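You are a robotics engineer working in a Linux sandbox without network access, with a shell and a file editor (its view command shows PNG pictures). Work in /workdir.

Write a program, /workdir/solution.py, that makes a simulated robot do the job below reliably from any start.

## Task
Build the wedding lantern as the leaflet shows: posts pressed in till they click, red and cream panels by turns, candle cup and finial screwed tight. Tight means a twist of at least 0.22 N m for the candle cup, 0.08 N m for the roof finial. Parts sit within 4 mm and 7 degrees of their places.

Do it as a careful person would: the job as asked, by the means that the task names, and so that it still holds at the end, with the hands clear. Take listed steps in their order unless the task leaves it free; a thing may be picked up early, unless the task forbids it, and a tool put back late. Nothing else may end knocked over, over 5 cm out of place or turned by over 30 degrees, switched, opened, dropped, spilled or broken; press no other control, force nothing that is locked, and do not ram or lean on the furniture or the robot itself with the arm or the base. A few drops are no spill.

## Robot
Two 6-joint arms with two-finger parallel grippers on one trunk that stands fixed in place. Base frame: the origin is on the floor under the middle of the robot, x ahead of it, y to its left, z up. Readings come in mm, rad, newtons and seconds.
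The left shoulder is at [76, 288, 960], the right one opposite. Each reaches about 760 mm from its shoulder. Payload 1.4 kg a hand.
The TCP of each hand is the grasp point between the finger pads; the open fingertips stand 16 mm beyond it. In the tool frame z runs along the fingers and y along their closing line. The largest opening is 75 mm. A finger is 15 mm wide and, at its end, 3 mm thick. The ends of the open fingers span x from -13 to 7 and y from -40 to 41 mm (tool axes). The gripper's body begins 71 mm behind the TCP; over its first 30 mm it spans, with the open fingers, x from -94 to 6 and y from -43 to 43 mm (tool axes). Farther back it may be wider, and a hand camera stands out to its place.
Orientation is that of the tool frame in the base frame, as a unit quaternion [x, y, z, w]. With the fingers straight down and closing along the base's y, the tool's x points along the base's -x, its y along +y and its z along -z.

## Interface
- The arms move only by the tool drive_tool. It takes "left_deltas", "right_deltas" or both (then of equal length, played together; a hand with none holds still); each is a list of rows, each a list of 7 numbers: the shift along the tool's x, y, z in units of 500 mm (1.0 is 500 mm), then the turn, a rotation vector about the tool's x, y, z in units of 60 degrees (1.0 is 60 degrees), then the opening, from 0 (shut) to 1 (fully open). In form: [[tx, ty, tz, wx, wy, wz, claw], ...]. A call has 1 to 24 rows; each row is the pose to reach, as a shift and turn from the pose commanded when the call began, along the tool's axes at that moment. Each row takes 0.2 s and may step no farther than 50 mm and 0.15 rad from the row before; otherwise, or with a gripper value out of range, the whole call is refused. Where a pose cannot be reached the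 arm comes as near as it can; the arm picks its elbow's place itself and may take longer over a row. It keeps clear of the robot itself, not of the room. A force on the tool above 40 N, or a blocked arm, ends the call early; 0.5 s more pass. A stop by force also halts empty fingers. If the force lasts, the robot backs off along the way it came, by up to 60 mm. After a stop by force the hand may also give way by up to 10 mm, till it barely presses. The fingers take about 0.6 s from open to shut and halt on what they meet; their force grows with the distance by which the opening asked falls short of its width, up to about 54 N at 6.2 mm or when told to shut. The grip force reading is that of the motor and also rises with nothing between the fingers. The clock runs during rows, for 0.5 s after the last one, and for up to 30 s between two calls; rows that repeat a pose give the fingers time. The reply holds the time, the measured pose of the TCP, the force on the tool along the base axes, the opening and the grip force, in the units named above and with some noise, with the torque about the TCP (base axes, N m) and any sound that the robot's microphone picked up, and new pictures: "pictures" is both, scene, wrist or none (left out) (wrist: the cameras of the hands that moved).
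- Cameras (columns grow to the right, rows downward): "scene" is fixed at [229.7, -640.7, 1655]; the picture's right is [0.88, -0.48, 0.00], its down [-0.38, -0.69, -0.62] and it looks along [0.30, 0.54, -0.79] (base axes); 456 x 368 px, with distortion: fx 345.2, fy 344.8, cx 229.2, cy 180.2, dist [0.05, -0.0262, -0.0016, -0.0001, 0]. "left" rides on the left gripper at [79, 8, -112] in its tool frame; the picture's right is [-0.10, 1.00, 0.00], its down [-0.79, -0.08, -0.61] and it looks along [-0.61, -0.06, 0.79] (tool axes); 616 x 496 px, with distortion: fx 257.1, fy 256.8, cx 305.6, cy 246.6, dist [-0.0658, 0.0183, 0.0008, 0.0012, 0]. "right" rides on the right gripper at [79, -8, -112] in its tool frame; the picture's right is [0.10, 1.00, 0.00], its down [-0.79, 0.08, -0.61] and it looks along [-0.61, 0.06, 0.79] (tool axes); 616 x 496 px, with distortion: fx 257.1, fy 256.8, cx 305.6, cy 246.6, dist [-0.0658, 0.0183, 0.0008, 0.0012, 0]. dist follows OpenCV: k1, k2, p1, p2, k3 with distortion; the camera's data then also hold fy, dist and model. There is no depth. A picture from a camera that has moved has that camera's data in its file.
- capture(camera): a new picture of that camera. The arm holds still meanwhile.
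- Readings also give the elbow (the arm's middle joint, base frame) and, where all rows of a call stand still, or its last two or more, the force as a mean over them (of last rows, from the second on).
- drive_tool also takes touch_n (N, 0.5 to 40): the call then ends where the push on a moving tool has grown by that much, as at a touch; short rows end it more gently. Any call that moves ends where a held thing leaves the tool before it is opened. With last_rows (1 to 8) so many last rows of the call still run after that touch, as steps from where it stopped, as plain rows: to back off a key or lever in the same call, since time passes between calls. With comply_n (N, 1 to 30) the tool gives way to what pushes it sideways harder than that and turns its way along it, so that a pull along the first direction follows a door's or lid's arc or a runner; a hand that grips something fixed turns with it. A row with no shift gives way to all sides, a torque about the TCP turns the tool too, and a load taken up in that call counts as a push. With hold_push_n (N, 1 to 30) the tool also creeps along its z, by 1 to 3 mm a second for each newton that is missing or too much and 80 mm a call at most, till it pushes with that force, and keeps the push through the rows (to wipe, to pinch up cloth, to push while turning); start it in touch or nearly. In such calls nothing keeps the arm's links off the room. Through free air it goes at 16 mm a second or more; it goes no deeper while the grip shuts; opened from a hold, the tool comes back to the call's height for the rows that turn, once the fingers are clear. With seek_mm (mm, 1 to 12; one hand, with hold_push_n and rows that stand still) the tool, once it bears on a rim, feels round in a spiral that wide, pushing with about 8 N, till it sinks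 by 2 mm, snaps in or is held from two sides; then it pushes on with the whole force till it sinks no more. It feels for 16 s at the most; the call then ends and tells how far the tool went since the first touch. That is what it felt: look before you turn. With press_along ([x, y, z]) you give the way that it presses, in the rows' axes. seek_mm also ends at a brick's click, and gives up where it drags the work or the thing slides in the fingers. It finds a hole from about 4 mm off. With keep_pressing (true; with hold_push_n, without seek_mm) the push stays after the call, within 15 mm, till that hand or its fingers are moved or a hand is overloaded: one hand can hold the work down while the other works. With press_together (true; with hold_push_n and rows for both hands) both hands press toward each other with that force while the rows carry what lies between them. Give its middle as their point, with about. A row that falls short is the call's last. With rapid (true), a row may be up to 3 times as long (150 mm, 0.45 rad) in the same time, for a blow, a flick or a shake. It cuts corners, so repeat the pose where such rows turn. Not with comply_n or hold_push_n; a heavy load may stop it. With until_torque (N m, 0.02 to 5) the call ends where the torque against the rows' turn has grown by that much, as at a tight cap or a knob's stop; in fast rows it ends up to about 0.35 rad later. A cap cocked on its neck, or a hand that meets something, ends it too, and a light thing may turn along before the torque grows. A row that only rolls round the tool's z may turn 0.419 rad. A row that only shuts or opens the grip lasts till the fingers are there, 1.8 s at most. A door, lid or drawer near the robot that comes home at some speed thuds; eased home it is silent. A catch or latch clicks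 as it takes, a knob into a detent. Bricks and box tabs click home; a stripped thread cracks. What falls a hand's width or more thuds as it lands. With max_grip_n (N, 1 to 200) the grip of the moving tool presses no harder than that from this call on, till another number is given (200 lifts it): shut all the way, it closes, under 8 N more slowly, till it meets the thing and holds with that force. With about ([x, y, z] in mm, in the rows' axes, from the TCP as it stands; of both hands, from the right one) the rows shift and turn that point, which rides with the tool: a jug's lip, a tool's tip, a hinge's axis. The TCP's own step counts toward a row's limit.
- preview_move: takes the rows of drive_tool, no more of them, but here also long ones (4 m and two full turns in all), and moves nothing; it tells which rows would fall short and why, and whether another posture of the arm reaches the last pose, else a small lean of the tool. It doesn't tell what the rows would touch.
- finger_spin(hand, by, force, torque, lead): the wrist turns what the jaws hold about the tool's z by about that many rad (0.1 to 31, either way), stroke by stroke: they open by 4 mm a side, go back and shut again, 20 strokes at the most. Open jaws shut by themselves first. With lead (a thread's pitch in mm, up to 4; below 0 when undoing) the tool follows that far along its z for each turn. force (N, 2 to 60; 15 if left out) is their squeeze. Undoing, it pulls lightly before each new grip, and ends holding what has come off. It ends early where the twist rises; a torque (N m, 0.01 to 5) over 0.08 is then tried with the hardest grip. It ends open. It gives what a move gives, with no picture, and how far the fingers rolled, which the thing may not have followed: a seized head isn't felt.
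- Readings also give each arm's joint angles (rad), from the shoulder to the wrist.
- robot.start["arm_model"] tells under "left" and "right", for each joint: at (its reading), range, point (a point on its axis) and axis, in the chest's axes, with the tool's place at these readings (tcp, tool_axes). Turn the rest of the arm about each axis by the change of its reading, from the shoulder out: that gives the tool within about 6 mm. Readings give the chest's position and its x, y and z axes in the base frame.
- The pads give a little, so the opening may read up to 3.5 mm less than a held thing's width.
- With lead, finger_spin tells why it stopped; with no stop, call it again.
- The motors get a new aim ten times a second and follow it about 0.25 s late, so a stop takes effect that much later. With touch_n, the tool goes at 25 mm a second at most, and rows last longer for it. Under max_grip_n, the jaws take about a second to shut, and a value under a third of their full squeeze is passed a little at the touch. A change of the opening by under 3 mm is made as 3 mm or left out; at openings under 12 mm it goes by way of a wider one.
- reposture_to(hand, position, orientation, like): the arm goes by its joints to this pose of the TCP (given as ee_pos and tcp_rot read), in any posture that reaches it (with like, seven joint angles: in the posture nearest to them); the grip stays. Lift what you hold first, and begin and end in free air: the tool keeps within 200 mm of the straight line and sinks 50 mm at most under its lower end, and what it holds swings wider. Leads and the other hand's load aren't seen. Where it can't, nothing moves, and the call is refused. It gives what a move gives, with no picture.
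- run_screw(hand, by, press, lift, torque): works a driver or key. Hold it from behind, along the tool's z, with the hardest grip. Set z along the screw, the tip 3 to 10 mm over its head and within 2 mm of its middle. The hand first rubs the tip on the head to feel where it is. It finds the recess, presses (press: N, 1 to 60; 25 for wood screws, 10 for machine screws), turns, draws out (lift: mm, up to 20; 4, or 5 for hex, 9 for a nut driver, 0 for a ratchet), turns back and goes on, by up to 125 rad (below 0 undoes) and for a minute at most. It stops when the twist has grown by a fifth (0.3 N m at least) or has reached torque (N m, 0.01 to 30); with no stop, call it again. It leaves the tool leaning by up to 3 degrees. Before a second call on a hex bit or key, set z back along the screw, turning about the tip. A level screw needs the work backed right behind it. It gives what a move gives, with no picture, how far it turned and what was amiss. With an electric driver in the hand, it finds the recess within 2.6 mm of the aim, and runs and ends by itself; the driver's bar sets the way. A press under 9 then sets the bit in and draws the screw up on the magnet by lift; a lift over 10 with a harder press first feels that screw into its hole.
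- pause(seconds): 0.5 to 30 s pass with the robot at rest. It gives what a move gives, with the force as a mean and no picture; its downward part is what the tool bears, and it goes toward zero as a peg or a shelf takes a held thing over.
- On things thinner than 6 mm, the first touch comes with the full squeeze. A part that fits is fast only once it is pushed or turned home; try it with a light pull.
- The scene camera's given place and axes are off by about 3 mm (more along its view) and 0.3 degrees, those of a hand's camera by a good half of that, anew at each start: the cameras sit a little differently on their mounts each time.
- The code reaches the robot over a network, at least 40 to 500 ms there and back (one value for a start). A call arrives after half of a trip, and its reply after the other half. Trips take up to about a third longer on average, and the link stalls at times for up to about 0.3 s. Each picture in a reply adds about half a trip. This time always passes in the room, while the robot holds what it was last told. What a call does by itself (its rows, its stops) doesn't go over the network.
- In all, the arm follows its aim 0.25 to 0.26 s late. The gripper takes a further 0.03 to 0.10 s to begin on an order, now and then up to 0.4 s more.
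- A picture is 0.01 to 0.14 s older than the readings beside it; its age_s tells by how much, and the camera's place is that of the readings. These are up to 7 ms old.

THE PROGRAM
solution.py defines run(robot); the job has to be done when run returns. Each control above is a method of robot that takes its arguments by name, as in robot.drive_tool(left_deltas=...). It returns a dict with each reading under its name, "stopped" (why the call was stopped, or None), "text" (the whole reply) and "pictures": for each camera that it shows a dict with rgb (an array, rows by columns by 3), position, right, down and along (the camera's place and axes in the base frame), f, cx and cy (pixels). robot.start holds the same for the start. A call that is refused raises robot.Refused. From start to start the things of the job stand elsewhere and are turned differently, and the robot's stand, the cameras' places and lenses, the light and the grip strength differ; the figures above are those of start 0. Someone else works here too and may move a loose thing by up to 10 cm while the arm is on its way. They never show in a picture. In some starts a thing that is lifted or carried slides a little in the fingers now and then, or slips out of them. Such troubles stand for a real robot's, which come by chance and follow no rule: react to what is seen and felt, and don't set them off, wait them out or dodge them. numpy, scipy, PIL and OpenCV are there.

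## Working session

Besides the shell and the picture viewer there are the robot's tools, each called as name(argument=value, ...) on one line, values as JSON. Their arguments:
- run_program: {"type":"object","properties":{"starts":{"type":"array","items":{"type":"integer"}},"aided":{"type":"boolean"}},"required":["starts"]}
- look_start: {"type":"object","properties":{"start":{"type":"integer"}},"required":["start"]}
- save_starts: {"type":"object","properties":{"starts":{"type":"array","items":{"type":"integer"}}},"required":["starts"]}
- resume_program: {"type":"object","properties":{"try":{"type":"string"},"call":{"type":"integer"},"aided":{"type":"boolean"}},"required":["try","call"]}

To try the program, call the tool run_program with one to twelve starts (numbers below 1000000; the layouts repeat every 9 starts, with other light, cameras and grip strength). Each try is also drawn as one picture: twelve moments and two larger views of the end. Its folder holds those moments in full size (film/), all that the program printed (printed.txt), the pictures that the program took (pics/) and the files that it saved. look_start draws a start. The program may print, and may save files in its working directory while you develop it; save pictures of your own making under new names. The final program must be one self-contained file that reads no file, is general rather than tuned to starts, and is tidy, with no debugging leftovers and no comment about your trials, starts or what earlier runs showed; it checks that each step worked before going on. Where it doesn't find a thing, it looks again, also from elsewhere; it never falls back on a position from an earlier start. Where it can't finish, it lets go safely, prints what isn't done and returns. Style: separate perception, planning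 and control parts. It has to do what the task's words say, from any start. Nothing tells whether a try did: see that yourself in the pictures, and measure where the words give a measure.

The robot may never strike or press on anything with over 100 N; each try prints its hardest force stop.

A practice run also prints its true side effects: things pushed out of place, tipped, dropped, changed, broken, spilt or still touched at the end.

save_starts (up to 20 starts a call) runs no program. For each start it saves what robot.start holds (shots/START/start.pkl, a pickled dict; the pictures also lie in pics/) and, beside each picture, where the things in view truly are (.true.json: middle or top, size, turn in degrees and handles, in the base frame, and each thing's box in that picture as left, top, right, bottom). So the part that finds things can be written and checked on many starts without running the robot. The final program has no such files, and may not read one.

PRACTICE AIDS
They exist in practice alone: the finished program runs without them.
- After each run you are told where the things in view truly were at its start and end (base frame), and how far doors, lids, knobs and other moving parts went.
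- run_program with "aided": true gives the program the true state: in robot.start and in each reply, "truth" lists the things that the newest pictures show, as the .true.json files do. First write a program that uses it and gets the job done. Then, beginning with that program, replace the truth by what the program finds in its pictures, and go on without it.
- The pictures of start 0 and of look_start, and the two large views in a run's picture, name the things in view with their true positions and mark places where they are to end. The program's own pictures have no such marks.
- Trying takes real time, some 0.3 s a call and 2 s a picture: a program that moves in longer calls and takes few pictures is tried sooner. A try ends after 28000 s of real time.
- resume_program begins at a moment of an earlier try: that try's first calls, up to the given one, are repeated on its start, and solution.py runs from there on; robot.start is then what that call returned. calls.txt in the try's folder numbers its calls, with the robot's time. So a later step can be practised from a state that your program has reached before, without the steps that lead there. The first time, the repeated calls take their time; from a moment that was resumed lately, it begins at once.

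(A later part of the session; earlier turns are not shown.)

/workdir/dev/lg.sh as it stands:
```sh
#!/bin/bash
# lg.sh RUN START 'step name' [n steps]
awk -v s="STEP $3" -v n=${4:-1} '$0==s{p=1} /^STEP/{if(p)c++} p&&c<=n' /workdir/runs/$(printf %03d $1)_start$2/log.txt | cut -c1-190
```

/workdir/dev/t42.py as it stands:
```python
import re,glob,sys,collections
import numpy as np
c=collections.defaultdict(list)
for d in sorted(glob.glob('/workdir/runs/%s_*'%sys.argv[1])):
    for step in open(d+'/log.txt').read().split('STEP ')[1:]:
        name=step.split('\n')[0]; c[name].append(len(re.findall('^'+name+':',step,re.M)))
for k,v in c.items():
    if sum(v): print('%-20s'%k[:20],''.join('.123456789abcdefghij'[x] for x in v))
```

run_program(starts=[50,51,52,53,54,56,57,58,59,60,61,62], aided=true)

```text
start 50: the program ran to its end; ended at 1449 s after 889 calls; force stops 0; side effects: none; picture: runs/030_start50/film.png
truly, at the start (base frame, mm): lantern deck middle [565.0, 73.0, 756.0], turned -109.0 degrees; battery candle middle [462.0, -116.0, 768.0], turned -118.0 degrees; wedding panel middle [441.0, -232.0, 803.0], turned -101.0 degrees; blossom panel middle [410.0, -391.0, 803.0], turned -101.0 degrees; wedding panel middle [431.0, -285.0, 803.0], turned -101.0 degrees; blossom panel middle [400.0, -444.0, 803.0], turned -101.0 degrees; wedding panel middle [420.0, -338.0, 803.0], turned -101.0 degrees; blossom panel middle [389.0, -497.0, 803.0], turned -101.0 degrees; lantern crown middle [635.0, 277.0, 748.0], turned -89.0 degrees; lantern roof middle [792.0, 138.0, 772.0], turned -109.0 degrees; candle cup middle [513.0, -51.0, 754.0], turned -86.0 degrees; lantern post middle [511.0, -245.0, 818.0], turned -101.0 degrees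; lantern post middle [500.0, -298.0, 818.0], turned -101.0 degrees; lantern post middle [490.0, -351.0, 818.0], turned -101.0 degrees; lantern post middle [480.0, -404.0, 818.0], turned -101.0 degrees; lantern post middle [469.0, -457.0, 818.0], turned -101.0 degrees
truly, at the end (base frame, mm): lantern deck middle [501.0, -110.0, 786.0], turned -162.0 degrees; wedding panel middle [551.0, -121.0, 833.0], turned -11.0 degrees; blossom panel middle [517.0, -160.0, 833.0], turned -72.0 degrees; wedding panel middle [468.0, -148.0, 833.0], turned -132.0 degrees; blossom panel middle [452.0, -100.0, 833.0], turned -12.0 degrees; lantern crown middle [501.0, -110.0, 901.0], turned -103.0 degrees; lantern roof middle [501.0, -110.0, 933.0], turned -165.0 degrees; lantern post middle [557.0, -92.0, 841.0], turned -62.0 degrees; lantern post middle [545.0, -149.0, 841.0], turned -71.0 degrees; lantern post middle [458.0, -72.0, 841.0], turned -51.0 degrees; lantern post middle [489.0, -167.0, 841.0], turned -61.0 degrees; lantern post middle [446.0, -128.0, 841.0], turned -52.0 degrees; roof finial middle [501.0, -110.0, 974.0], turned -74.0 degrees; panel rack middle [443.0, -370.0, 753.0], turned -101.0 degrees; lantern foot middle [502.0, -110.0, 776.0], turned -109.0 degrees

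start 51: the program ran to its end; ended at 1477 s after 968 calls; force stops 0; side effects: none; picture: runs/030_start51/film.png
truly, at the start (base frame, mm): lantern deck middle [530.0, 160.0, 756.0], turned -100.0 degrees; battery candle middle [463.0, -132.0, 768.0], turned -93.0 degrees; wedding panel middle [467.0, -233.0, 803.0], turned -100.0 degrees; blossom panel middle [439.0, -393.0, 803.0], turned -100.0 degrees; wedding panel middle [457.0, -287.0, 803.0], turned -100.0 degrees; blossom panel middle [430.0, -446.0, 803.0], turned -100.0 degrees; wedding panel middle [448.0, -340.0, 803.0], turned -100.0 degrees; blossom panel middle [420.0, -499.0, 803.0], turned -100.0 degrees; lantern crown middle [551.0, 350.0, 748.0], turned -101.0 degrees; lantern roof middle [714.0, 213.0, 772.0], turned -92.0 degrees; candle cup middle [491.0, 22.0, 754.0], turned -110.0 degrees; lantern post middle [537.0, -246.0, 818.0], turned -100.0 degrees; lantern post middle [527.0, -299.0, 818.0], turned -100.0 degrees; lantern post middle [518.0, -352.0, 818.0], turned -100.0 degrees; lantern post middle [509.0, -405.0, 818.0], turned -100.0 degrees; lantern post middle [500.0, -459.0, 818.0], turned -100.0 degrees
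truly, at the end (base frame, mm): lantern deck middle [478.0, -103.0, 786.0], turned -95.0 degrees; wedding panel middle [525.0, -106.0, 833.0], turned -5.0 degrees; blossom panel middle [501.0, -151.0, 833.0], turned -65.0 degrees; wedding panel middle [449.0, -144.0, 833.0], turned -124.0 degrees; blossom panel middle [425.0, -98.0, 833.0], turned -5.0 degrees; lantern crown middle [478.0, -103.0, 901.0], turned -156.0 degrees; lantern roof middle [478.0, -103.0, 933.0], turned -158.0 degrees; candle cup middle [477.0, -103.0, 817.0], turned -141.0 degrees; lantern post middle [526.0, -136.0, 841.0], turned -85.0 degrees; lantern post middle [473.0, -161.0, 841.0], turned -74.0 degrees; lantern post middle [430.0, -70.0, 841.0], turned -45.0 degrees; lantern post middle [426.0, -128.0, 841.0], turned -45.0 degrees; roof finial middle [478.0, -103.0, 974.0], turned -73.0 degrees; panel rack middle [471.0, -371.0, 753.0], turned -100.0 degrees; lantern foot middle [477.0, -103.0, 776.0], turned -98.0 degrees

start 52: the program ran to its end; ended at 1707 s after 856 calls; force stops 0; side effects: none; picture: runs/030_start52/film.png
truly, at the start (base frame, mm): lantern deck middle [505.0, 165.0, 756.0], turned -95.0 degrees; battery candle middle [466.0, -32.0, 768.0], turned -92.0 degrees; wedding panel middle [530.0, -177.0, 803.0], turned -116.0 degrees; blossom panel middle [459.0, -322.0, 803.0], turned -116.0 degrees; wedding panel middle [506.0, -225.0, 803.0], turned -116.0 degrees; blossom panel middle [436.0, -371.0, 803.0], turned -116.0 degrees; wedding panel middle [483.0, -274.0, 803.0], turned -116.0 degrees; blossom panel middle [412.0, -420.0, 803.0], turned -116.0 degrees; lantern crown middle [513.0, 353.0, 748.0], turned -99.0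 degrees; lantern roof middle [685.0, 207.0, 772.0], turned -94.0 degrees; candle cup middle [464.0, 31.0, 754.0], turned -70.0 degrees; lantern post middle [594.0, -208.0, 818.0], turned -116.0 degrees; lantern post middle [570.0, -256.0, 818.0], turned -116.0 degrees; lantern post middle [547.0, -305.0, 818.0], turned -116.0 degrees; lantern post middle [523.0, -353.0, 818.0], turned -116.0 degrees; lantern post middle [500.0, -402.0, 818.0], turned -116.0 degrees
truly, at the end (base frame, mm): lantern deck middle [468.0, -45.0, 786.0], turned -87.0 degrees; wedding panel middle [518.0, -42.0, 833.0], turned 3.0 degrees; blossom panel middle [495.0, -87.0, 833.0], turned -57.0 degrees; wedding panel middle [445.0, -89.0, 833.0], turned -117.0 degrees; blossom panel middle [491.0, 0.0, 833.0], turned -117.0 degrees; wedding panel middle [439.0, 0.0, 833.0], turned -57.0 degrees; blossom panel middle [414.0, -47.0, 833.0], turned 3.0 degrees; lantern crown middle [468.0, -45.0, 901.0], turned -148.0 degrees; lantern roof middle [468.0, -45.0, 933.0], turned -151.0 degrees; candle cup middle [467.0, -44.0, 817.0], turned -126.0 degrees; lantern post middle [517.0, -13.0, 841.0], turned -78.0 degrees; lantern post middle [519.0, -71.0, 841.0], turned -98.0 degrees; lantern post middle [465.0, 13.0, 841.0], turned -78.0 degrees; lantern post middle [470.0, -103.0, 841.0], turned -77.0 degrees; lantern post middle [416.0, -18.0, 841.0], turned -58.0 degrees; lantern post middle [419.0, -76.0, 841.0], turned -68.0 degrees

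start 53: the program ran to its end; ended at 1584 s after 881 calls; force stops 0; side effects: none; picture: runs/030_start53/film.png
truly, at the start (base frame, mm): lantern deck middle [491.0, 201.0, 756.0], turned -94.0 degrees; battery candle middle [461.0, -7.0, 768.0], turned -109.0 degrees; wedding panel middle [502.0, -159.0, 803.0], turned -93.0 degrees; blossom panel middle [492.0, -321.0, 803.0], turned -93.0 degrees; wedding panel middle [498.0, -213.0, 803.0], turned -93.0 degrees; blossom panel middle [489.0, -375.0, 803.0], turned -93.0 degrees; wedding panel middle [495.0, -267.0, 803.0], turned -93.0 degrees; blossom panel middle [485.0, -429.0, 803.0], turned -93.0 degrees; lantern crown middle [529.0, 404.0, 748.0], turned -90.0 degrees; lantern roof middle [742.0, 285.0, 772.0], turned -64.0 degrees; candle cup middle [476.0, 74.0, 754.0], turned -81.0 degrees; lantern post middle [572.0, -163.0, 818.0], turned -93.0 degrees; lantern post middle [569.0, -217.0, 818.0], turned -93.0 degrees; lantern post middle [566.0, -271.0, 818.0], turned -93.0 degrees; lantern post middle [563.0, -325.0, 818.0], turned -93.0 degrees; lantern post middle [560.0, -379.0, 818.0], turned -93.0 degrees
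truly, at the end (base frame, mm): lantern deck middle [458.0, -38.0, 786.0], turned -87.0 degrees; wedding panel middle [508.0, -35.0, 833.0], turned 4.0 degrees; blossom panel middle [487.0, -82.0, 833.0], turned -57.0 degrees; wedding panel middle [436.0, -83.0, 833.0], turned -117.0 degrees; blossom panel middle [482.0, 10.0, 833.0], turned -117.0 degrees; blossom panel middle [408.0, -41.0, 833.0], turned 3.0 degrees; lantern crown middle [458.0, -38.0, 901.0], turned 152.0 degrees; lantern roof middle [458.0, -38.0, 933.0], turned -90.0 degrees; candle cup middle [459.0, -38.0, 817.0], turned -133.0 degrees; lantern post middle [510.0, -64.0, 841.0], turned -67.0 degrees; lantern post middle [461.0, -96.0, 841.0], turned -66.0 degrees; lantern post middle [406.0, -12.0, 841.0], turned -47.0 degrees; lantern post middle [409.0, -70.0, 841.0], turned -47.0 degrees; roof finial middle [458.0, -38.0, 974.0], turned -53.0 degrees; panel rack middle [521.0, -296.0, 753.0], turned -93.0 degrees; lantern foot middle [459.0, -38.0, 776.0], turned -91.0 degrees

start 54: the program ran to its end; ended at 1507 s after 898 calls; force stops 0; side effects: none; picture: runs/030_start54/film.png
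truly, at the start (base frame, mm): lantern deck middle [533.0, 154.0, 756.0], turned -98.0 degrees; battery candle middle [460.0, -56.0, 768.0], turned -119.0 degrees; wedding panel middle [477.0, -225.0, 803.0], turned -90.0 degrees; blossom panel middle [476.0, -387.0, 803.0], turned -90.0 degrees; wedding panel middle [477.0, -279.0, 803.0], turned -90.0 degrees; blossom panel middle [476.0, -441.0, 803.0], turned -90.0 degrees; wedding panel middle [476.0, -333.0, 803.0], turned -90.0 degrees; blossom panel middle [475.0, -495.0, 803.0], turned -90.0 degrees; lantern crown middle [661.0, 361.0, 748.0], turned -98.0 degrees; lantern roof middle [696.0, 180.0, 772.0], turned -96.0 degrees; candle cup middle [493.0, 36.0, 754.0], turned -108.0 degrees; lantern post middle [548.0, -226.0, 818.0], turned -90.0 degrees; lantern post middle [548.0, -280.0, 818.0], turned -90.0 degrees; lantern post middle [547.0, -334.0, 818.0], turned -90.0 degrees; lantern post middle [547.0, -388.0, 818.0], turned -90.0 degrees; lantern post middle [547.0, -442.0, 818.0], turned -90.0 degrees
truly, at the end (base frame, mm): lantern deck middle [490.0, -82.0, 786.0], turned -87.0 degrees; battery candle middle [491.0, -81.0, 846.0], turned -117.0 degrees; wedding panel middle [540.0, -79.0, 833.0], turned 4.0 degrees; blossom panel middle [518.0, -124.0, 833.0], turned -57.0 degrees; wedding panel middle [467.0, -127.0, 833.0], turned -116.0 degrees; blossom panel middle [440.0, -85.0, 833.0], turned 3.0 degrees; lantern crown middle [490.0, -82.0, 901.0], turned -148.0 degrees; lantern roof middle [490.0, -82.0, 933.0], turned -150.0 degrees; candle cup middle [491.0, -82.0, 817.0], turned -118.0 degrees; lantern post middle [542.0, -108.0, 841.0], turned -67.0 degrees; lantern post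 middle [493.0, -140.0, 841.0], turned -56.0 degrees; lantern post middle [438.0, -56.0, 841.0], turned -40.0 degrees; lantern post middle [441.0, -113.0, 841.0], turned -47.0 degrees; roof finial middle [490.0, -82.0, 974.0], turned -69.0 degrees; panel rack middle [504.0, -360.0, 753.0], turned -90.0 degrees; lantern foot middle [491.0, -82.0, 776.0], turned -91.0 degrees

start 56: the program ran to its end; ended at 1631 s after 972 calls; force stops 0; side effects: none; picture: runs/030_start56/film.png
truly, at the start (base frame, mm): lantern deck middle [486.0, 120.0, 756.0], turned -97.0 degrees; battery candle middle [584.0, 36.0, 768.0], turned -113.0 degrees; wedding panel middle [440.0, -194.0, 803.0], turned -91.0 degrees; blossom panel middle [439.0, -356.0, 803.0], turned -91.0 degrees; wedding panel middle [440.0, -248.0, 803.0], turned -91.0 degrees; blossom panel middle [438.0, -410.0, 803.0], turned -91.0 degrees; wedding panel middle [439.0, -302.0, 803.0], turned -91.0 degrees; blossom panel middle [438.0, -464.0, 803.0], turned -91.0 degrees; lantern crown middle [529.0, 313.0, 748.0], turned -109.0 degrees; lantern roof middle [686.0, 192.0, 772.0], turned -99.0 degrees; candle cup middle [424.0, 10.0, 754.0], turned -104.0 degrees; lantern post middle [511.0, -194.0, 818.0], turned -91.0 degrees; lantern post middle [511.0, -248.0, 818.0], turned -91.0 degrees; lantern post middle [510.0, -302.0, 818.0], turned -91.0 degrees; lantern post middle [510.0, -356.0, 818.0], turned -91.0 degrees; lantern post middle [509.0, -410.0, 818.0], turned -91.0 degrees
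truly, at the end (base frame, mm): lantern deck middle [455.0, -65.0, 786.0], turned -148.0 degrees; wedding panel middle [502.0, -64.0, 833.0], turned 2.0 degrees; blossom panel middle [482.0, -108.0, 833.0], turned -57.0 degrees; wedding panel middle [433.0, -108.0, 833.0], turned -118.0 degrees; blossom panel middle [405.0, -67.0, 833.0], turned 2.0 degrees; lantern crown middle [455.0, -65.0, 901.0], turned -149.0 degrees; lantern roof middle [455.0, -65.0, 933.0], turned -151.0 degrees; candle cup middle [454.0, -65.0, 817.0], turned -136.0 degrees; lantern post middle [506.0, -92.0, 841.0], turned -67.0 degrees; lantern post middle [457.0, -123.0, 841.0], turned -57.0 degrees; lantern post middle [403.0, -38.0, 841.0], turned -38.0 degrees; lantern post middle [406.0, -96.0, 841.0], turned -48.0 degrees; panel rack middle [467.0, -329.0, 753.0], turned -91.0 degrees; lantern foot middle [454.0, -65.0, 776.0], turned -99.0 degrees

start 57: the program ran to its end; ended at 316 s after 166 calls; force stops 0; side effects: none; picture: runs/030_start57/film.png
truly, at the start (base frame, mm): lantern deck middle [499.0, 119.0, 756.0], turned -108.0 degrees; battery candle middle [461.0, -57.0, 768.0], turned -100.0 degrees; wedding panel middle [548.0, -308.0, 803.0], turned -122.0 degrees; blossom panel middle [463.0, -446.0, 803.0], turned -122.0 degrees; wedding panel middle [520.0, -354.0, 803.0], turned -122.0 degrees; blossom panel middle [434.0, -492.0, 803.0], turned -122.0 degrees; wedding panel middle [491.0, -400.0, 803.0], turned -122.0 degrees; blossom panel middle [406.0, -538.0, 803.0], turned -122.0 degrees; lantern crown middle [535.0, 305.0, 748.0], turned -93.0 degrees; lantern roof middle [685.0, 157.0, 772.0], turned -100.0 degrees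; candle cup middle [465.0, -1.0, 754.0], turned -86.0 degrees; lantern post middle [608.0, -346.0, 818.0], turned -122.0 degrees; lantern post middle [580.0, -391.0, 818.0], turned -122.0 degrees; lantern post middle [552.0, -437.0, 818.0], turned -122.0 degrees; lantern post middle [523.0, -483.0, 818.0], turned -122.0 degrees; lantern post middle [495.0, -529.0, 818.0], turned -122.0 degrees
truly, at the end (base frame, mm): lantern deck middle [571.0, -99.0, 787.0], turned -154.0 degrees; battery candle middle [461.0, -57.0, 768.0], turned -100.0 degrees; wedding panel middle [548.0, -308.0, 803.0], turned -122.0 degrees; blossom panel middle [463.0, -446.0, 803.0], turned -122.0 degrees; wedding panel middle [520.0, -354.0, 803.0], turned -122.0 degrees; blossom panel middle [434.0, -492.0, 803.0], turned -122.0 degrees; wedding panel middle [491.0, -400.0, 803.0], turned -122.0 degrees; blossom panel middle [406.0, -538.0, 803.0], turned -122.0 degrees; lantern crown middle [535.0, 305.0, 748.0], turned -93.0 degrees; lantern roof middle [685.0, 157.0, 772.0], turned -100.0 degrees; candle cup middle [581.0, 80.0, 754.0], turned 161.0 degrees; lantern post middle [608.0, -346.0, 818.0], turned -122.0 degrees; lantern post middle [580.0, -391.0, 818.0], turned -122.0 degrees; lantern post middle [552.0, -437.0, 818.0], turned -122.0 degrees; lantern post middle [523.0, -483.0, 818.0], turned -122.0 degrees; lantern post middle [495.0, -529.0, 818.0], turned -122.0 degrees
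FAILED the candle cup

start 58: the program ran to its end; ended at 1534 s after 868 calls; force stops 0; side effects: none; picture: runs/030_start58/film.png
truly, at the start (base frame, mm): lantern deck middle [506.0, 119.0, 756.0], turned -87.0 degrees; battery candle middle [453.0, -72.0, 768.0], turned -114.0 degrees; wedding panel middle [482.0, -224.0, 803.0], turned -111.0 degrees; blossom panel middle [424.0, -375.0, 803.0], turned -111.0 degrees; wedding panel middle [462.0, -275.0, 803.0], turned -111.0 degrees; blossom panel middle [404.0, -426.0, 803.0], turned -111.0 degrees; wedding panel middle [443.0, -325.0, 803.0], turned -111.0 degrees; blossom panel middle [385.0, -476.0, 803.0], turned -111.0 degrees; lantern crown middle [546.0, 323.0, 748.0], turned -112.0 degrees; lantern roof middle [722.0, 147.0, 772.0], turned -76.0 degrees; candle cup middle [461.0, -2.0, 754.0], turned -83.0 degrees; lantern post middle [548.0, -250.0, 818.0], turned -111.0 degrees; lantern post middle [529.0, -300.0, 818.0], turned -111.0 degrees; lantern post middle [509.0, -350.0, 818.0], turned -111.0 degrees; lantern post middle [490.0, -401.0, 818.0], turned -111.0 degrees; lantern post middle [471.0, -451.0, 818.0], turned -111.0 degrees
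truly, at the end (base frame, mm): lantern deck middle [466.0, -65.0, 786.0], turned -97.0 degrees; blossom panel middle [485.0, -112.0, 833.0], turned -67.0 degrees; wedding panel middle [436.0, -105.0, 833.0], turned -126.0 degrees; blossom panel middle [496.0, -25.0, 833.0], turned -126.0 degrees; wedding panel middle [445.0, -16.0, 833.0], turned -67.0 degrees; blossom panel middle [414.0, -59.0, 833.0], turned -7.0 degrees; lantern crown middle [466.0, -65.0, 901.0], turned -158.0 degrees; lantern roof middle [466.0, -65.0, 933.0], turned -100.0 degrees; lantern post middle [519.0, -43.0, 841.0], turned -67.0 degrees; lantern post middle [473.0, -8.0, 841.0], turned -77.0 degrees; lantern post middle [512.0, -100.0, 841.0], turned -77.0 degrees; lantern post middle [419.0, -31.0, 841.0], turned -67.0 degrees; lantern post middle [459.0, -123.0, 841.0], turned -67.0 degrees; lantern post middle [412.0, -88.0, 841.0], turned -76.0 degrees; roof finial middle [466.0, -65.0, 974.0], turned -92.0 degrees; panel rack middle [459.0, -360.0, 753.0], turned -111.0 degrees

start 59: the program ran to its end; ended at 1586 s after 956 calls; force stops 0; side effects: none; picture: runs/030_start59/film.png
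truly, at the start (base frame, mm): lantern deck middle [565.0, 73.0, 756.0], turned -109.0 degrees; battery candle middle [462.0, -116.0, 768.0], turned -118.0 degrees; wedding panel middle [441.0, -232.0, 803.0], turned -101.0 degrees; blossom panel middle [410.0, -391.0, 803.0], turned -101.0 degrees; wedding panel middle [431.0, -285.0, 803.0], turned -101.0 degrees; blossom panel middle [400.0, -444.0, 803.0], turned -101.0 degrees; wedding panel middle [420.0, -338.0, 803.0], turned -101.0 degrees; blossom panel middle [389.0, -497.0, 803.0], turned -101.0 degrees; lantern crown middle [635.0, 277.0, 748.0], turned -89.0 degrees; lantern roof middle [792.0, 138.0, 772.0], turned -109.0 degrees; candle cup middle [513.0, -51.0, 754.0], turned -86.0 degrees; lantern post middle [511.0, -245.0, 818.0], turned -101.0 degrees; lantern post middle [500.0, -298.0, 818.0], turned -101.0 degrees; lantern post middle [490.0, -351.0, 818.0], turned -101.0 degrees; lantern post middle [480.0, -404.0, 818.0], turned -101.0 degrees; lantern post middle [469.0, -457.0, 818.0], turned -101.0 degrees
truly, at the end (base frame, mm): lantern deck middle [494.0, -110.0, 786.0], turned -158.0 degrees; wedding panel middle [547.0, -117.0, 833.0], turned -8.0 degrees; blossom panel middle [513.0, -157.0, 833.0], turned -67.0 degrees; wedding panel middle [463.0, -150.0, 833.0], turned -127.0 degrees; blossom panel middle [441.0, -104.0, 833.0], turned -8.0 degrees; lantern crown middle [494.0, -110.0, 901.0], turned -159.0 degrees; lantern roof middle [494.0, -110.0, 933.0], turned -161.0 degrees; candle cup middle [494.0, -110.0, 817.0], turned -118.0 degrees; lantern post middle [539.0, -146.0, 841.0], turned -77.0 degrees; lantern post middle [448.0, -75.0, 841.0], turned -47.0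 degrees; lantern post middle [486.0, -168.0, 841.0], turned -67.0 degrees; lantern post middle [440.0, -133.0, 841.0], turned 3.0 degrees; roof finial middle [494.0, -110.0, 974.0], turned -70.0 degrees; panel rack middle [443.0, -370.0, 753.0], turned -101.0 degrees; lantern foot middle [494.0, -110.0, 776.0], turned -106.0 degrees

start 60: the program ran to its end; ended at 1557 s after 949 calls; force stops 0; side effects: none; picture: runs/030_start60/film.png
truly, at the start (base frame, mm): lantern deck middle [530.0, 160.0, 756.0], turned -100.0 degrees; battery candle middle [463.0, -132.0, 768.0], turned -93.0 degrees; wedding panel middle [467.0, -233.0, 803.0], turned -100.0 degrees; blossom panel middle [439.0, -393.0, 803.0], turned -100.0 degrees; wedding panel middle [458.0, -287.0, 803.0], turned -100.0 degrees; blossom panel middle [430.0, -446.0, 803.0], turned -100.0 degrees; wedding panel middle [448.0, -340.0, 803.0], turned -100.0 degrees; blossom panel middle [420.0, -499.0, 803.0], turned -100.0 degrees; lantern crown middle [551.0, 350.0, 748.0], turned -101.0 degrees; lantern roof middle [714.0, 213.0, 772.0], turned -92.0 degrees; candle cup middle [491.0, 22.0, 754.0], turned -110.0 degrees; lantern post middle [537.0, -246.0, 818.0], turned -100.0 degrees; lantern post middle [527.0, -299.0, 818.0], turned -100.0 degrees; lantern post middle [518.0, -352.0, 818.0], turned -100.0 degrees; lantern post middle [509.0, -405.0, 818.0], turned -100.0 degrees; lantern post middle [500.0, -458.0, 818.0], turned -100.0 degrees
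truly, at the end (base frame, mm): lantern deck middle [476.0, -97.0, 786.0], turned -94.0 degrees; wedding panel middle [529.0, -101.0, 833.0], turned -4.0 degrees; blossom panel middle [499.0, -145.0, 833.0], turned -64.0 degrees; wedding panel middle [448.0, -139.0, 833.0], turned -123.0 degrees; blossom panel middle [429.0, -94.0, 833.0], turned -4.0 degrees; lantern crown middle [476.0, -97.0, 901.0], turned -155.0 degrees; lantern roof middle [476.0, -97.0, 933.0], turned -157.0 degrees; candle cup middle [476.0, -97.0, 817.0], turned -142.0 degrees; lantern post middle [524.0, -130.0, 841.0], turned -85.0 degrees; lantern post middle [472.0, -155.0, 841.0], turned -74.0 degrees; lantern post middle [427.0, -65.0, 841.0], turned -44.0 degrees; lantern post middle [424.0, -123.0, 841.0], turned -45.0 degrees; roof finial middle [476.0, -97.0, 974.0], turned -51.0 degrees; panel rack middle [471.0, -371.0, 753.0], turned -100.0 degrees; lantern foot middle [476.0, -97.0, 776.0], turned -96.0 degrees

start 61: the program ran to its end; ended at 1752 s after 883 calls; force stops 0; side effects: none; picture: runs/030_start61/film.png
truly, at the start (base frame, mm): lantern deck middle [505.0, 165.0, 756.0], turned -95.0 degrees; battery candle middle [466.0, -32.0, 768.0], turned -92.0 degrees; wedding panel middle [530.0, -177.0, 803.0], turned -116.0 degrees; blossom panel middle [459.0, -322.0, 803.0], turned -116.0 degrees; wedding panel middle [506.0, -225.0, 803.0], turned -116.0 degrees; blossom panel middle [436.0, -371.0, 803.0], turned -116.0 degrees; wedding panel middle [483.0, -274.0, 803.0], turned -116.0 degrees; blossom panel middle [412.0, -420.0, 803.0], turned -116.0 degrees; lantern crown middle [513.0, 353.0, 748.0], turned -99.0 degrees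; lantern roof middle [685.0, 207.0, 772.0], turned -94.0 degrees; candle cup middle [464.0, 31.0, 754.0], turned -70.0 degrees; lantern post middle [594.0, -208.0, 818.0], turned -116.0 degrees; lantern post middle [570.0, -256.0, 818.0], turned -116.0 degrees; lantern post middle [547.0, -305.0, 818.0], turned -116.0 degrees; lantern post middle [523.0, -353.0, 818.0], turned -116.0 degrees; lantern post middle [500.0, -402.0, 818.0], turned -116.0 degrees
truly, at the end (base frame, mm): lantern deck middle [465.0, -43.0, 786.0], turned -87.0 degrees; wedding panel middle [516.0, -40.0, 833.0], turned 4.0 degrees; blossom panel middle [494.0, -88.0, 833.0], turned -57.0 degrees; wedding panel middle [443.0, -88.0, 833.0], turned -116.0 degrees; blossom panel middle [488.0, 2.0, 833.0], turned -117.0 degrees; wedding panel middle [438.0, -1.0, 833.0], turned -56.0 degrees; blossom panel middle [415.0, -46.0, 833.0], turned 3.0 degrees; lantern crown middle [465.0, -43.0, 901.0], turned -148.0 degrees; lantern roof middle [465.0, -43.0, 933.0], turned -150.0 degrees; candle cup middle [466.0, -43.0, 817.0], turned -126.0 degrees; lantern post middle [514.0, -11.0, 841.0], turned -77.0 degrees; lantern post middle [517.0, -69.0, 841.0], turned -97.0 degrees; lantern post middle [462.0, 15.0, 841.0], turned -77.0 degrees; lantern post middle [469.0, -101.0, 841.0], turned -76.0 degrees; lantern post middle [414.0, -16.0, 841.0], turned -57.0 degrees; lantern post middle [417.0, -74.0, 841.0], turned -67.0 degrees

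start 62: the program ran to its end; ended at 1628 s after 827 calls; force stops 0; side effects: none; picture: runs/030_start62/film.png
truly, at the start (base frame, mm): lantern deck middle [491.0, 201.0, 756.0], turned -94.0 degrees; battery candle middle [461.0, -7.0, 768.0], turned -109.0 degrees; wedding panel middle [502.0, -159.0, 803.0], turned -93.0 degrees; blossom panel middle [492.0, -321.0, 803.0], turned -93.0 degrees; wedding panel middle [498.0, -213.0, 803.0], turned -93.0 degrees; blossom panel middle [489.0, -375.0, 803.0], turned -93.0 degrees; wedding panel middle [495.0, -267.0, 803.0], turned -93.0 degrees; blossom panel middle [485.0, -429.0, 803.0], turned -93.0 degrees; lantern crown middle [529.0, 404.0, 748.0], turned -90.0 degrees; lantern roof middle [742.0, 285.0, 772.0], turned -64.0 degrees; candle cup middle [476.0, 74.0, 754.0], turned -81.0 degrees; lantern post middle [572.0, -163.0, 818.0], turned -93.0 degrees; lantern post middle [569.0, -217.0, 818.0], turned -93.0 degrees; lantern post middle [566.0, -271.0, 818.0], turned -93.0 degrees; lantern post middle [563.0, -325.0, 818.0], turned -93.0 degrees; lantern post middle [560.0, -379.0, 818.0], turned -93.0 degrees
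truly, at the end (base frame, mm): lantern deck middle [466.0, -44.0, 786.0], turned -90.0 degrees; wedding panel middle [516.0, -44.0, 833.0], turned 0.0 degrees; blossom panel middle [489.0, -85.0, 833.0], turned -60.0 degrees; wedding panel middle [441.0, -87.0, 833.0], turned -120.0 degrees; blossom panel middle [490.0, -4.0, 833.0], turned -120.0 degrees; blossom panel middle [419.0, -44.0, 833.0], turned 0.0 degrees; lantern crown middle [466.0, -44.0, 901.0], turned -151.0 degrees; lantern roof middle [466.0, -44.0, 933.0], turned -94.0 degrees; lantern post middle [516.0, -74.0, 841.0], turned -71.0 degrees; lantern post middle [416.0, -15.0, 841.0], turned -50.0 degrees; lantern post middle [465.0, -102.0, 841.0], turned -50.0 degrees; lantern post middle [415.0, -73.0, 841.0], turned -50.0 degrees; roof finial middle [466.0, -44.0, 974.0], turned -57.0 degrees; panel rack middle [521.0, -296.0, 753.0], turned -93.0 degrees; lantern foot middle [467.0, -45.0, 776.0], turned -93.0 degrees
```

```bash
cd /workdir/dev; export OMP_NUM_THREADS=1; python3 t42.py '030'; ./lg.sh 30 57 'the candle cup' 150 | cut -c1-170
```

```text
the candle cup       ....1.c.....
the candle           .1.1.3..1..
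post 1               ....1......
post 5               ......1....
red panel 2          ........11.
red panel 3          .1......1..
cream panel 2        .1.........
STEP the candle cup
  look #48 right candle cup True n96 a0.97 d[-0.2  2.2 -0.6] seen 5 missed [] 0.2s
  look #50 right candle cup True n98 a0.99 d[ 0.8 -0.7 -0.1] seen 5 missed [] 0.3s
   width 38.1 #52
   #54 drive_tool stopped in row 15 (right hand): the held thing left the tool; the commanded pose is now the measured one []
the candle cup: stopped in row 15 (right hand): the held thing left the tool; the commanded pose is now the measured one
   width 0.0 #55
  look #57 right seen 3 missed [] 0.2s
  look #60 right seen 2 missed [] 0.2s
  look #63 left seen 4 missed [] 0.2s
   confirmed candle cup None [463.7 13.8 740.0 | -0.0 0.0 0.0]
  look #67 right candle cup True n95 a0.54 d[-3.  -5.7 -1.7] seen 3 missed ['roof', 'candle'] 0.3s
  look #69 right candle cup True n98 a0.55 d[-0.3 -1.8 -0.6] seen 3 missed ['candle', 'roof'] 0.3s
   width 0.0 #71
the candle cup: the fingers missed the candle cup
  look #75 right candle cup False n96 a0.42 d[0.4 0.1 0.7] seen 2 missed ['candle cup', 'roof', 'candle'] 0.2s
the candle cup: the candle cup isn't where it was
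  look #76 right seen 2 missed ['roof', 'candle'] 0.2s
  look #79 left seen 4 missed [] 0.2s
   confirmed candle cup None [491.1 29.3 739.4 | -0.1 0.1 16.0]
  look #82 right candle cup True n96 a0.55 d[-1.5 -4.8 -1.2] seen 4 missed ['candle'] 0.3s
  look #84 right candle cup True n98 a0.56 d[ 0.8 -1.3 -0.4] seen 4 missed ['candle'] 0.2s
   width 34.9 #86
the candle cup: the fingers missed the candle cup
  look #90 right candle cup True n96 a0.68 d[1.1 0.7 0.7] seen 5 missed [] 0.3s
  look #92 right candle cup True n98 a0.59 d[-0.4  0.3 -0.4] seen 5 missed [] 0.3s
   width 0.0 #94
the candle cup: the fingers missed the candle cup
  look #98 right candle cup False n96 a0.37 d[ 0.8 -0.7  0.7] seen 4 missed ['candle cup'] 0.2s
the candle cup: the candle cup isn't where it was
  look #99 right seen 4 missed [] 0.1s
  look #102 left seen 4 missed [] 0.2s
  look #105 right seen 2 missed [] 0.2s
  look #107 right seen 3 missed [] 0.2s
  look #110 left seen 1 missed [] 0.1s
  look #112 left seen 2 missed [] 0.1s
   confirmed candle cup None [524.4 55.3 738.5 | -0.1 0.1 16.0]
  look #115 right candle cup False n98 a0.36 d[ 0.2  0.9 -0.3] seen 3 missed ['candle cup'] 0.2s
the candle cup: the candle cup isn't where it was
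  look #116 right seen 3 missed [] 0.1s
  look #119 left seen 4 missed [] 0.2s
  look #122 right seen 2 missed [] 0.1s
  look #125 left seen 2 missed [] 0.1s
  look #128 right seen 3 missed [] 0.2s
   confirmed candle cup None [522.7 46.9 738.6 | -0.1 0.1 16.0]
  look #130 right candle cup True n97 a0.64 d[-1.2 -3.  -1.2] seen 4 missed [] 0.2s
  look #132 right candle cup True n99 a0.47 d[-0.2 -0.3  0.3] seen 3 missed ['deck'] 0.2s
   width 0.0 #134
the candle cup: the fingers missed the candle cup
  look #138 right candle cup False n97 a0.40 d[ 0.7 -0.1  0.6] seen 3 missed ['candle cup'] 0.2s
the candle cup: the candle cup isn't where it was
  look #139 right seen 3 missed [] 0.1s
   confirmed candle cup None [542.4 60.4 738.0 | -0.1 0.1 0.1]
  look #141 right candle cup True n98 a0.62 d[ 0.7  1.  -0.9] seen 4 missed [] 0.2s
  look #143 right candle cup True n100 a0.64 d[ 0.3 -0.2 -0. ] seen 4 missed [] 0.2s
   width 0.0 #145
the candle cup: the fingers missed the candle cup
  look #149 right candle cup True n99 a0.58 d[4.9 2.7 1.1] seen 4 missed [] 0.2s
  look #151 right candle cup True n100 a0.49 d[ 0.7 -0.7 -0.6] seen 4 missed [] 0.2s
   width 0.0 #153
the candle cup: the fingers missed the candle cup
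  look #157 right candle cup True n100 a0.55 d[5.4 1.2 1.4] seen 3 missed ['deck'] 0.2s
  look #159 right candle cup True n102 a0.48 d[-0.4  0.  -0. ] seen 3 missed ['deck'] 0.2s
   width 0.0 #161
the candle cup: the fingers missed the candle cup
FAILED the candle cup
STEP end
```

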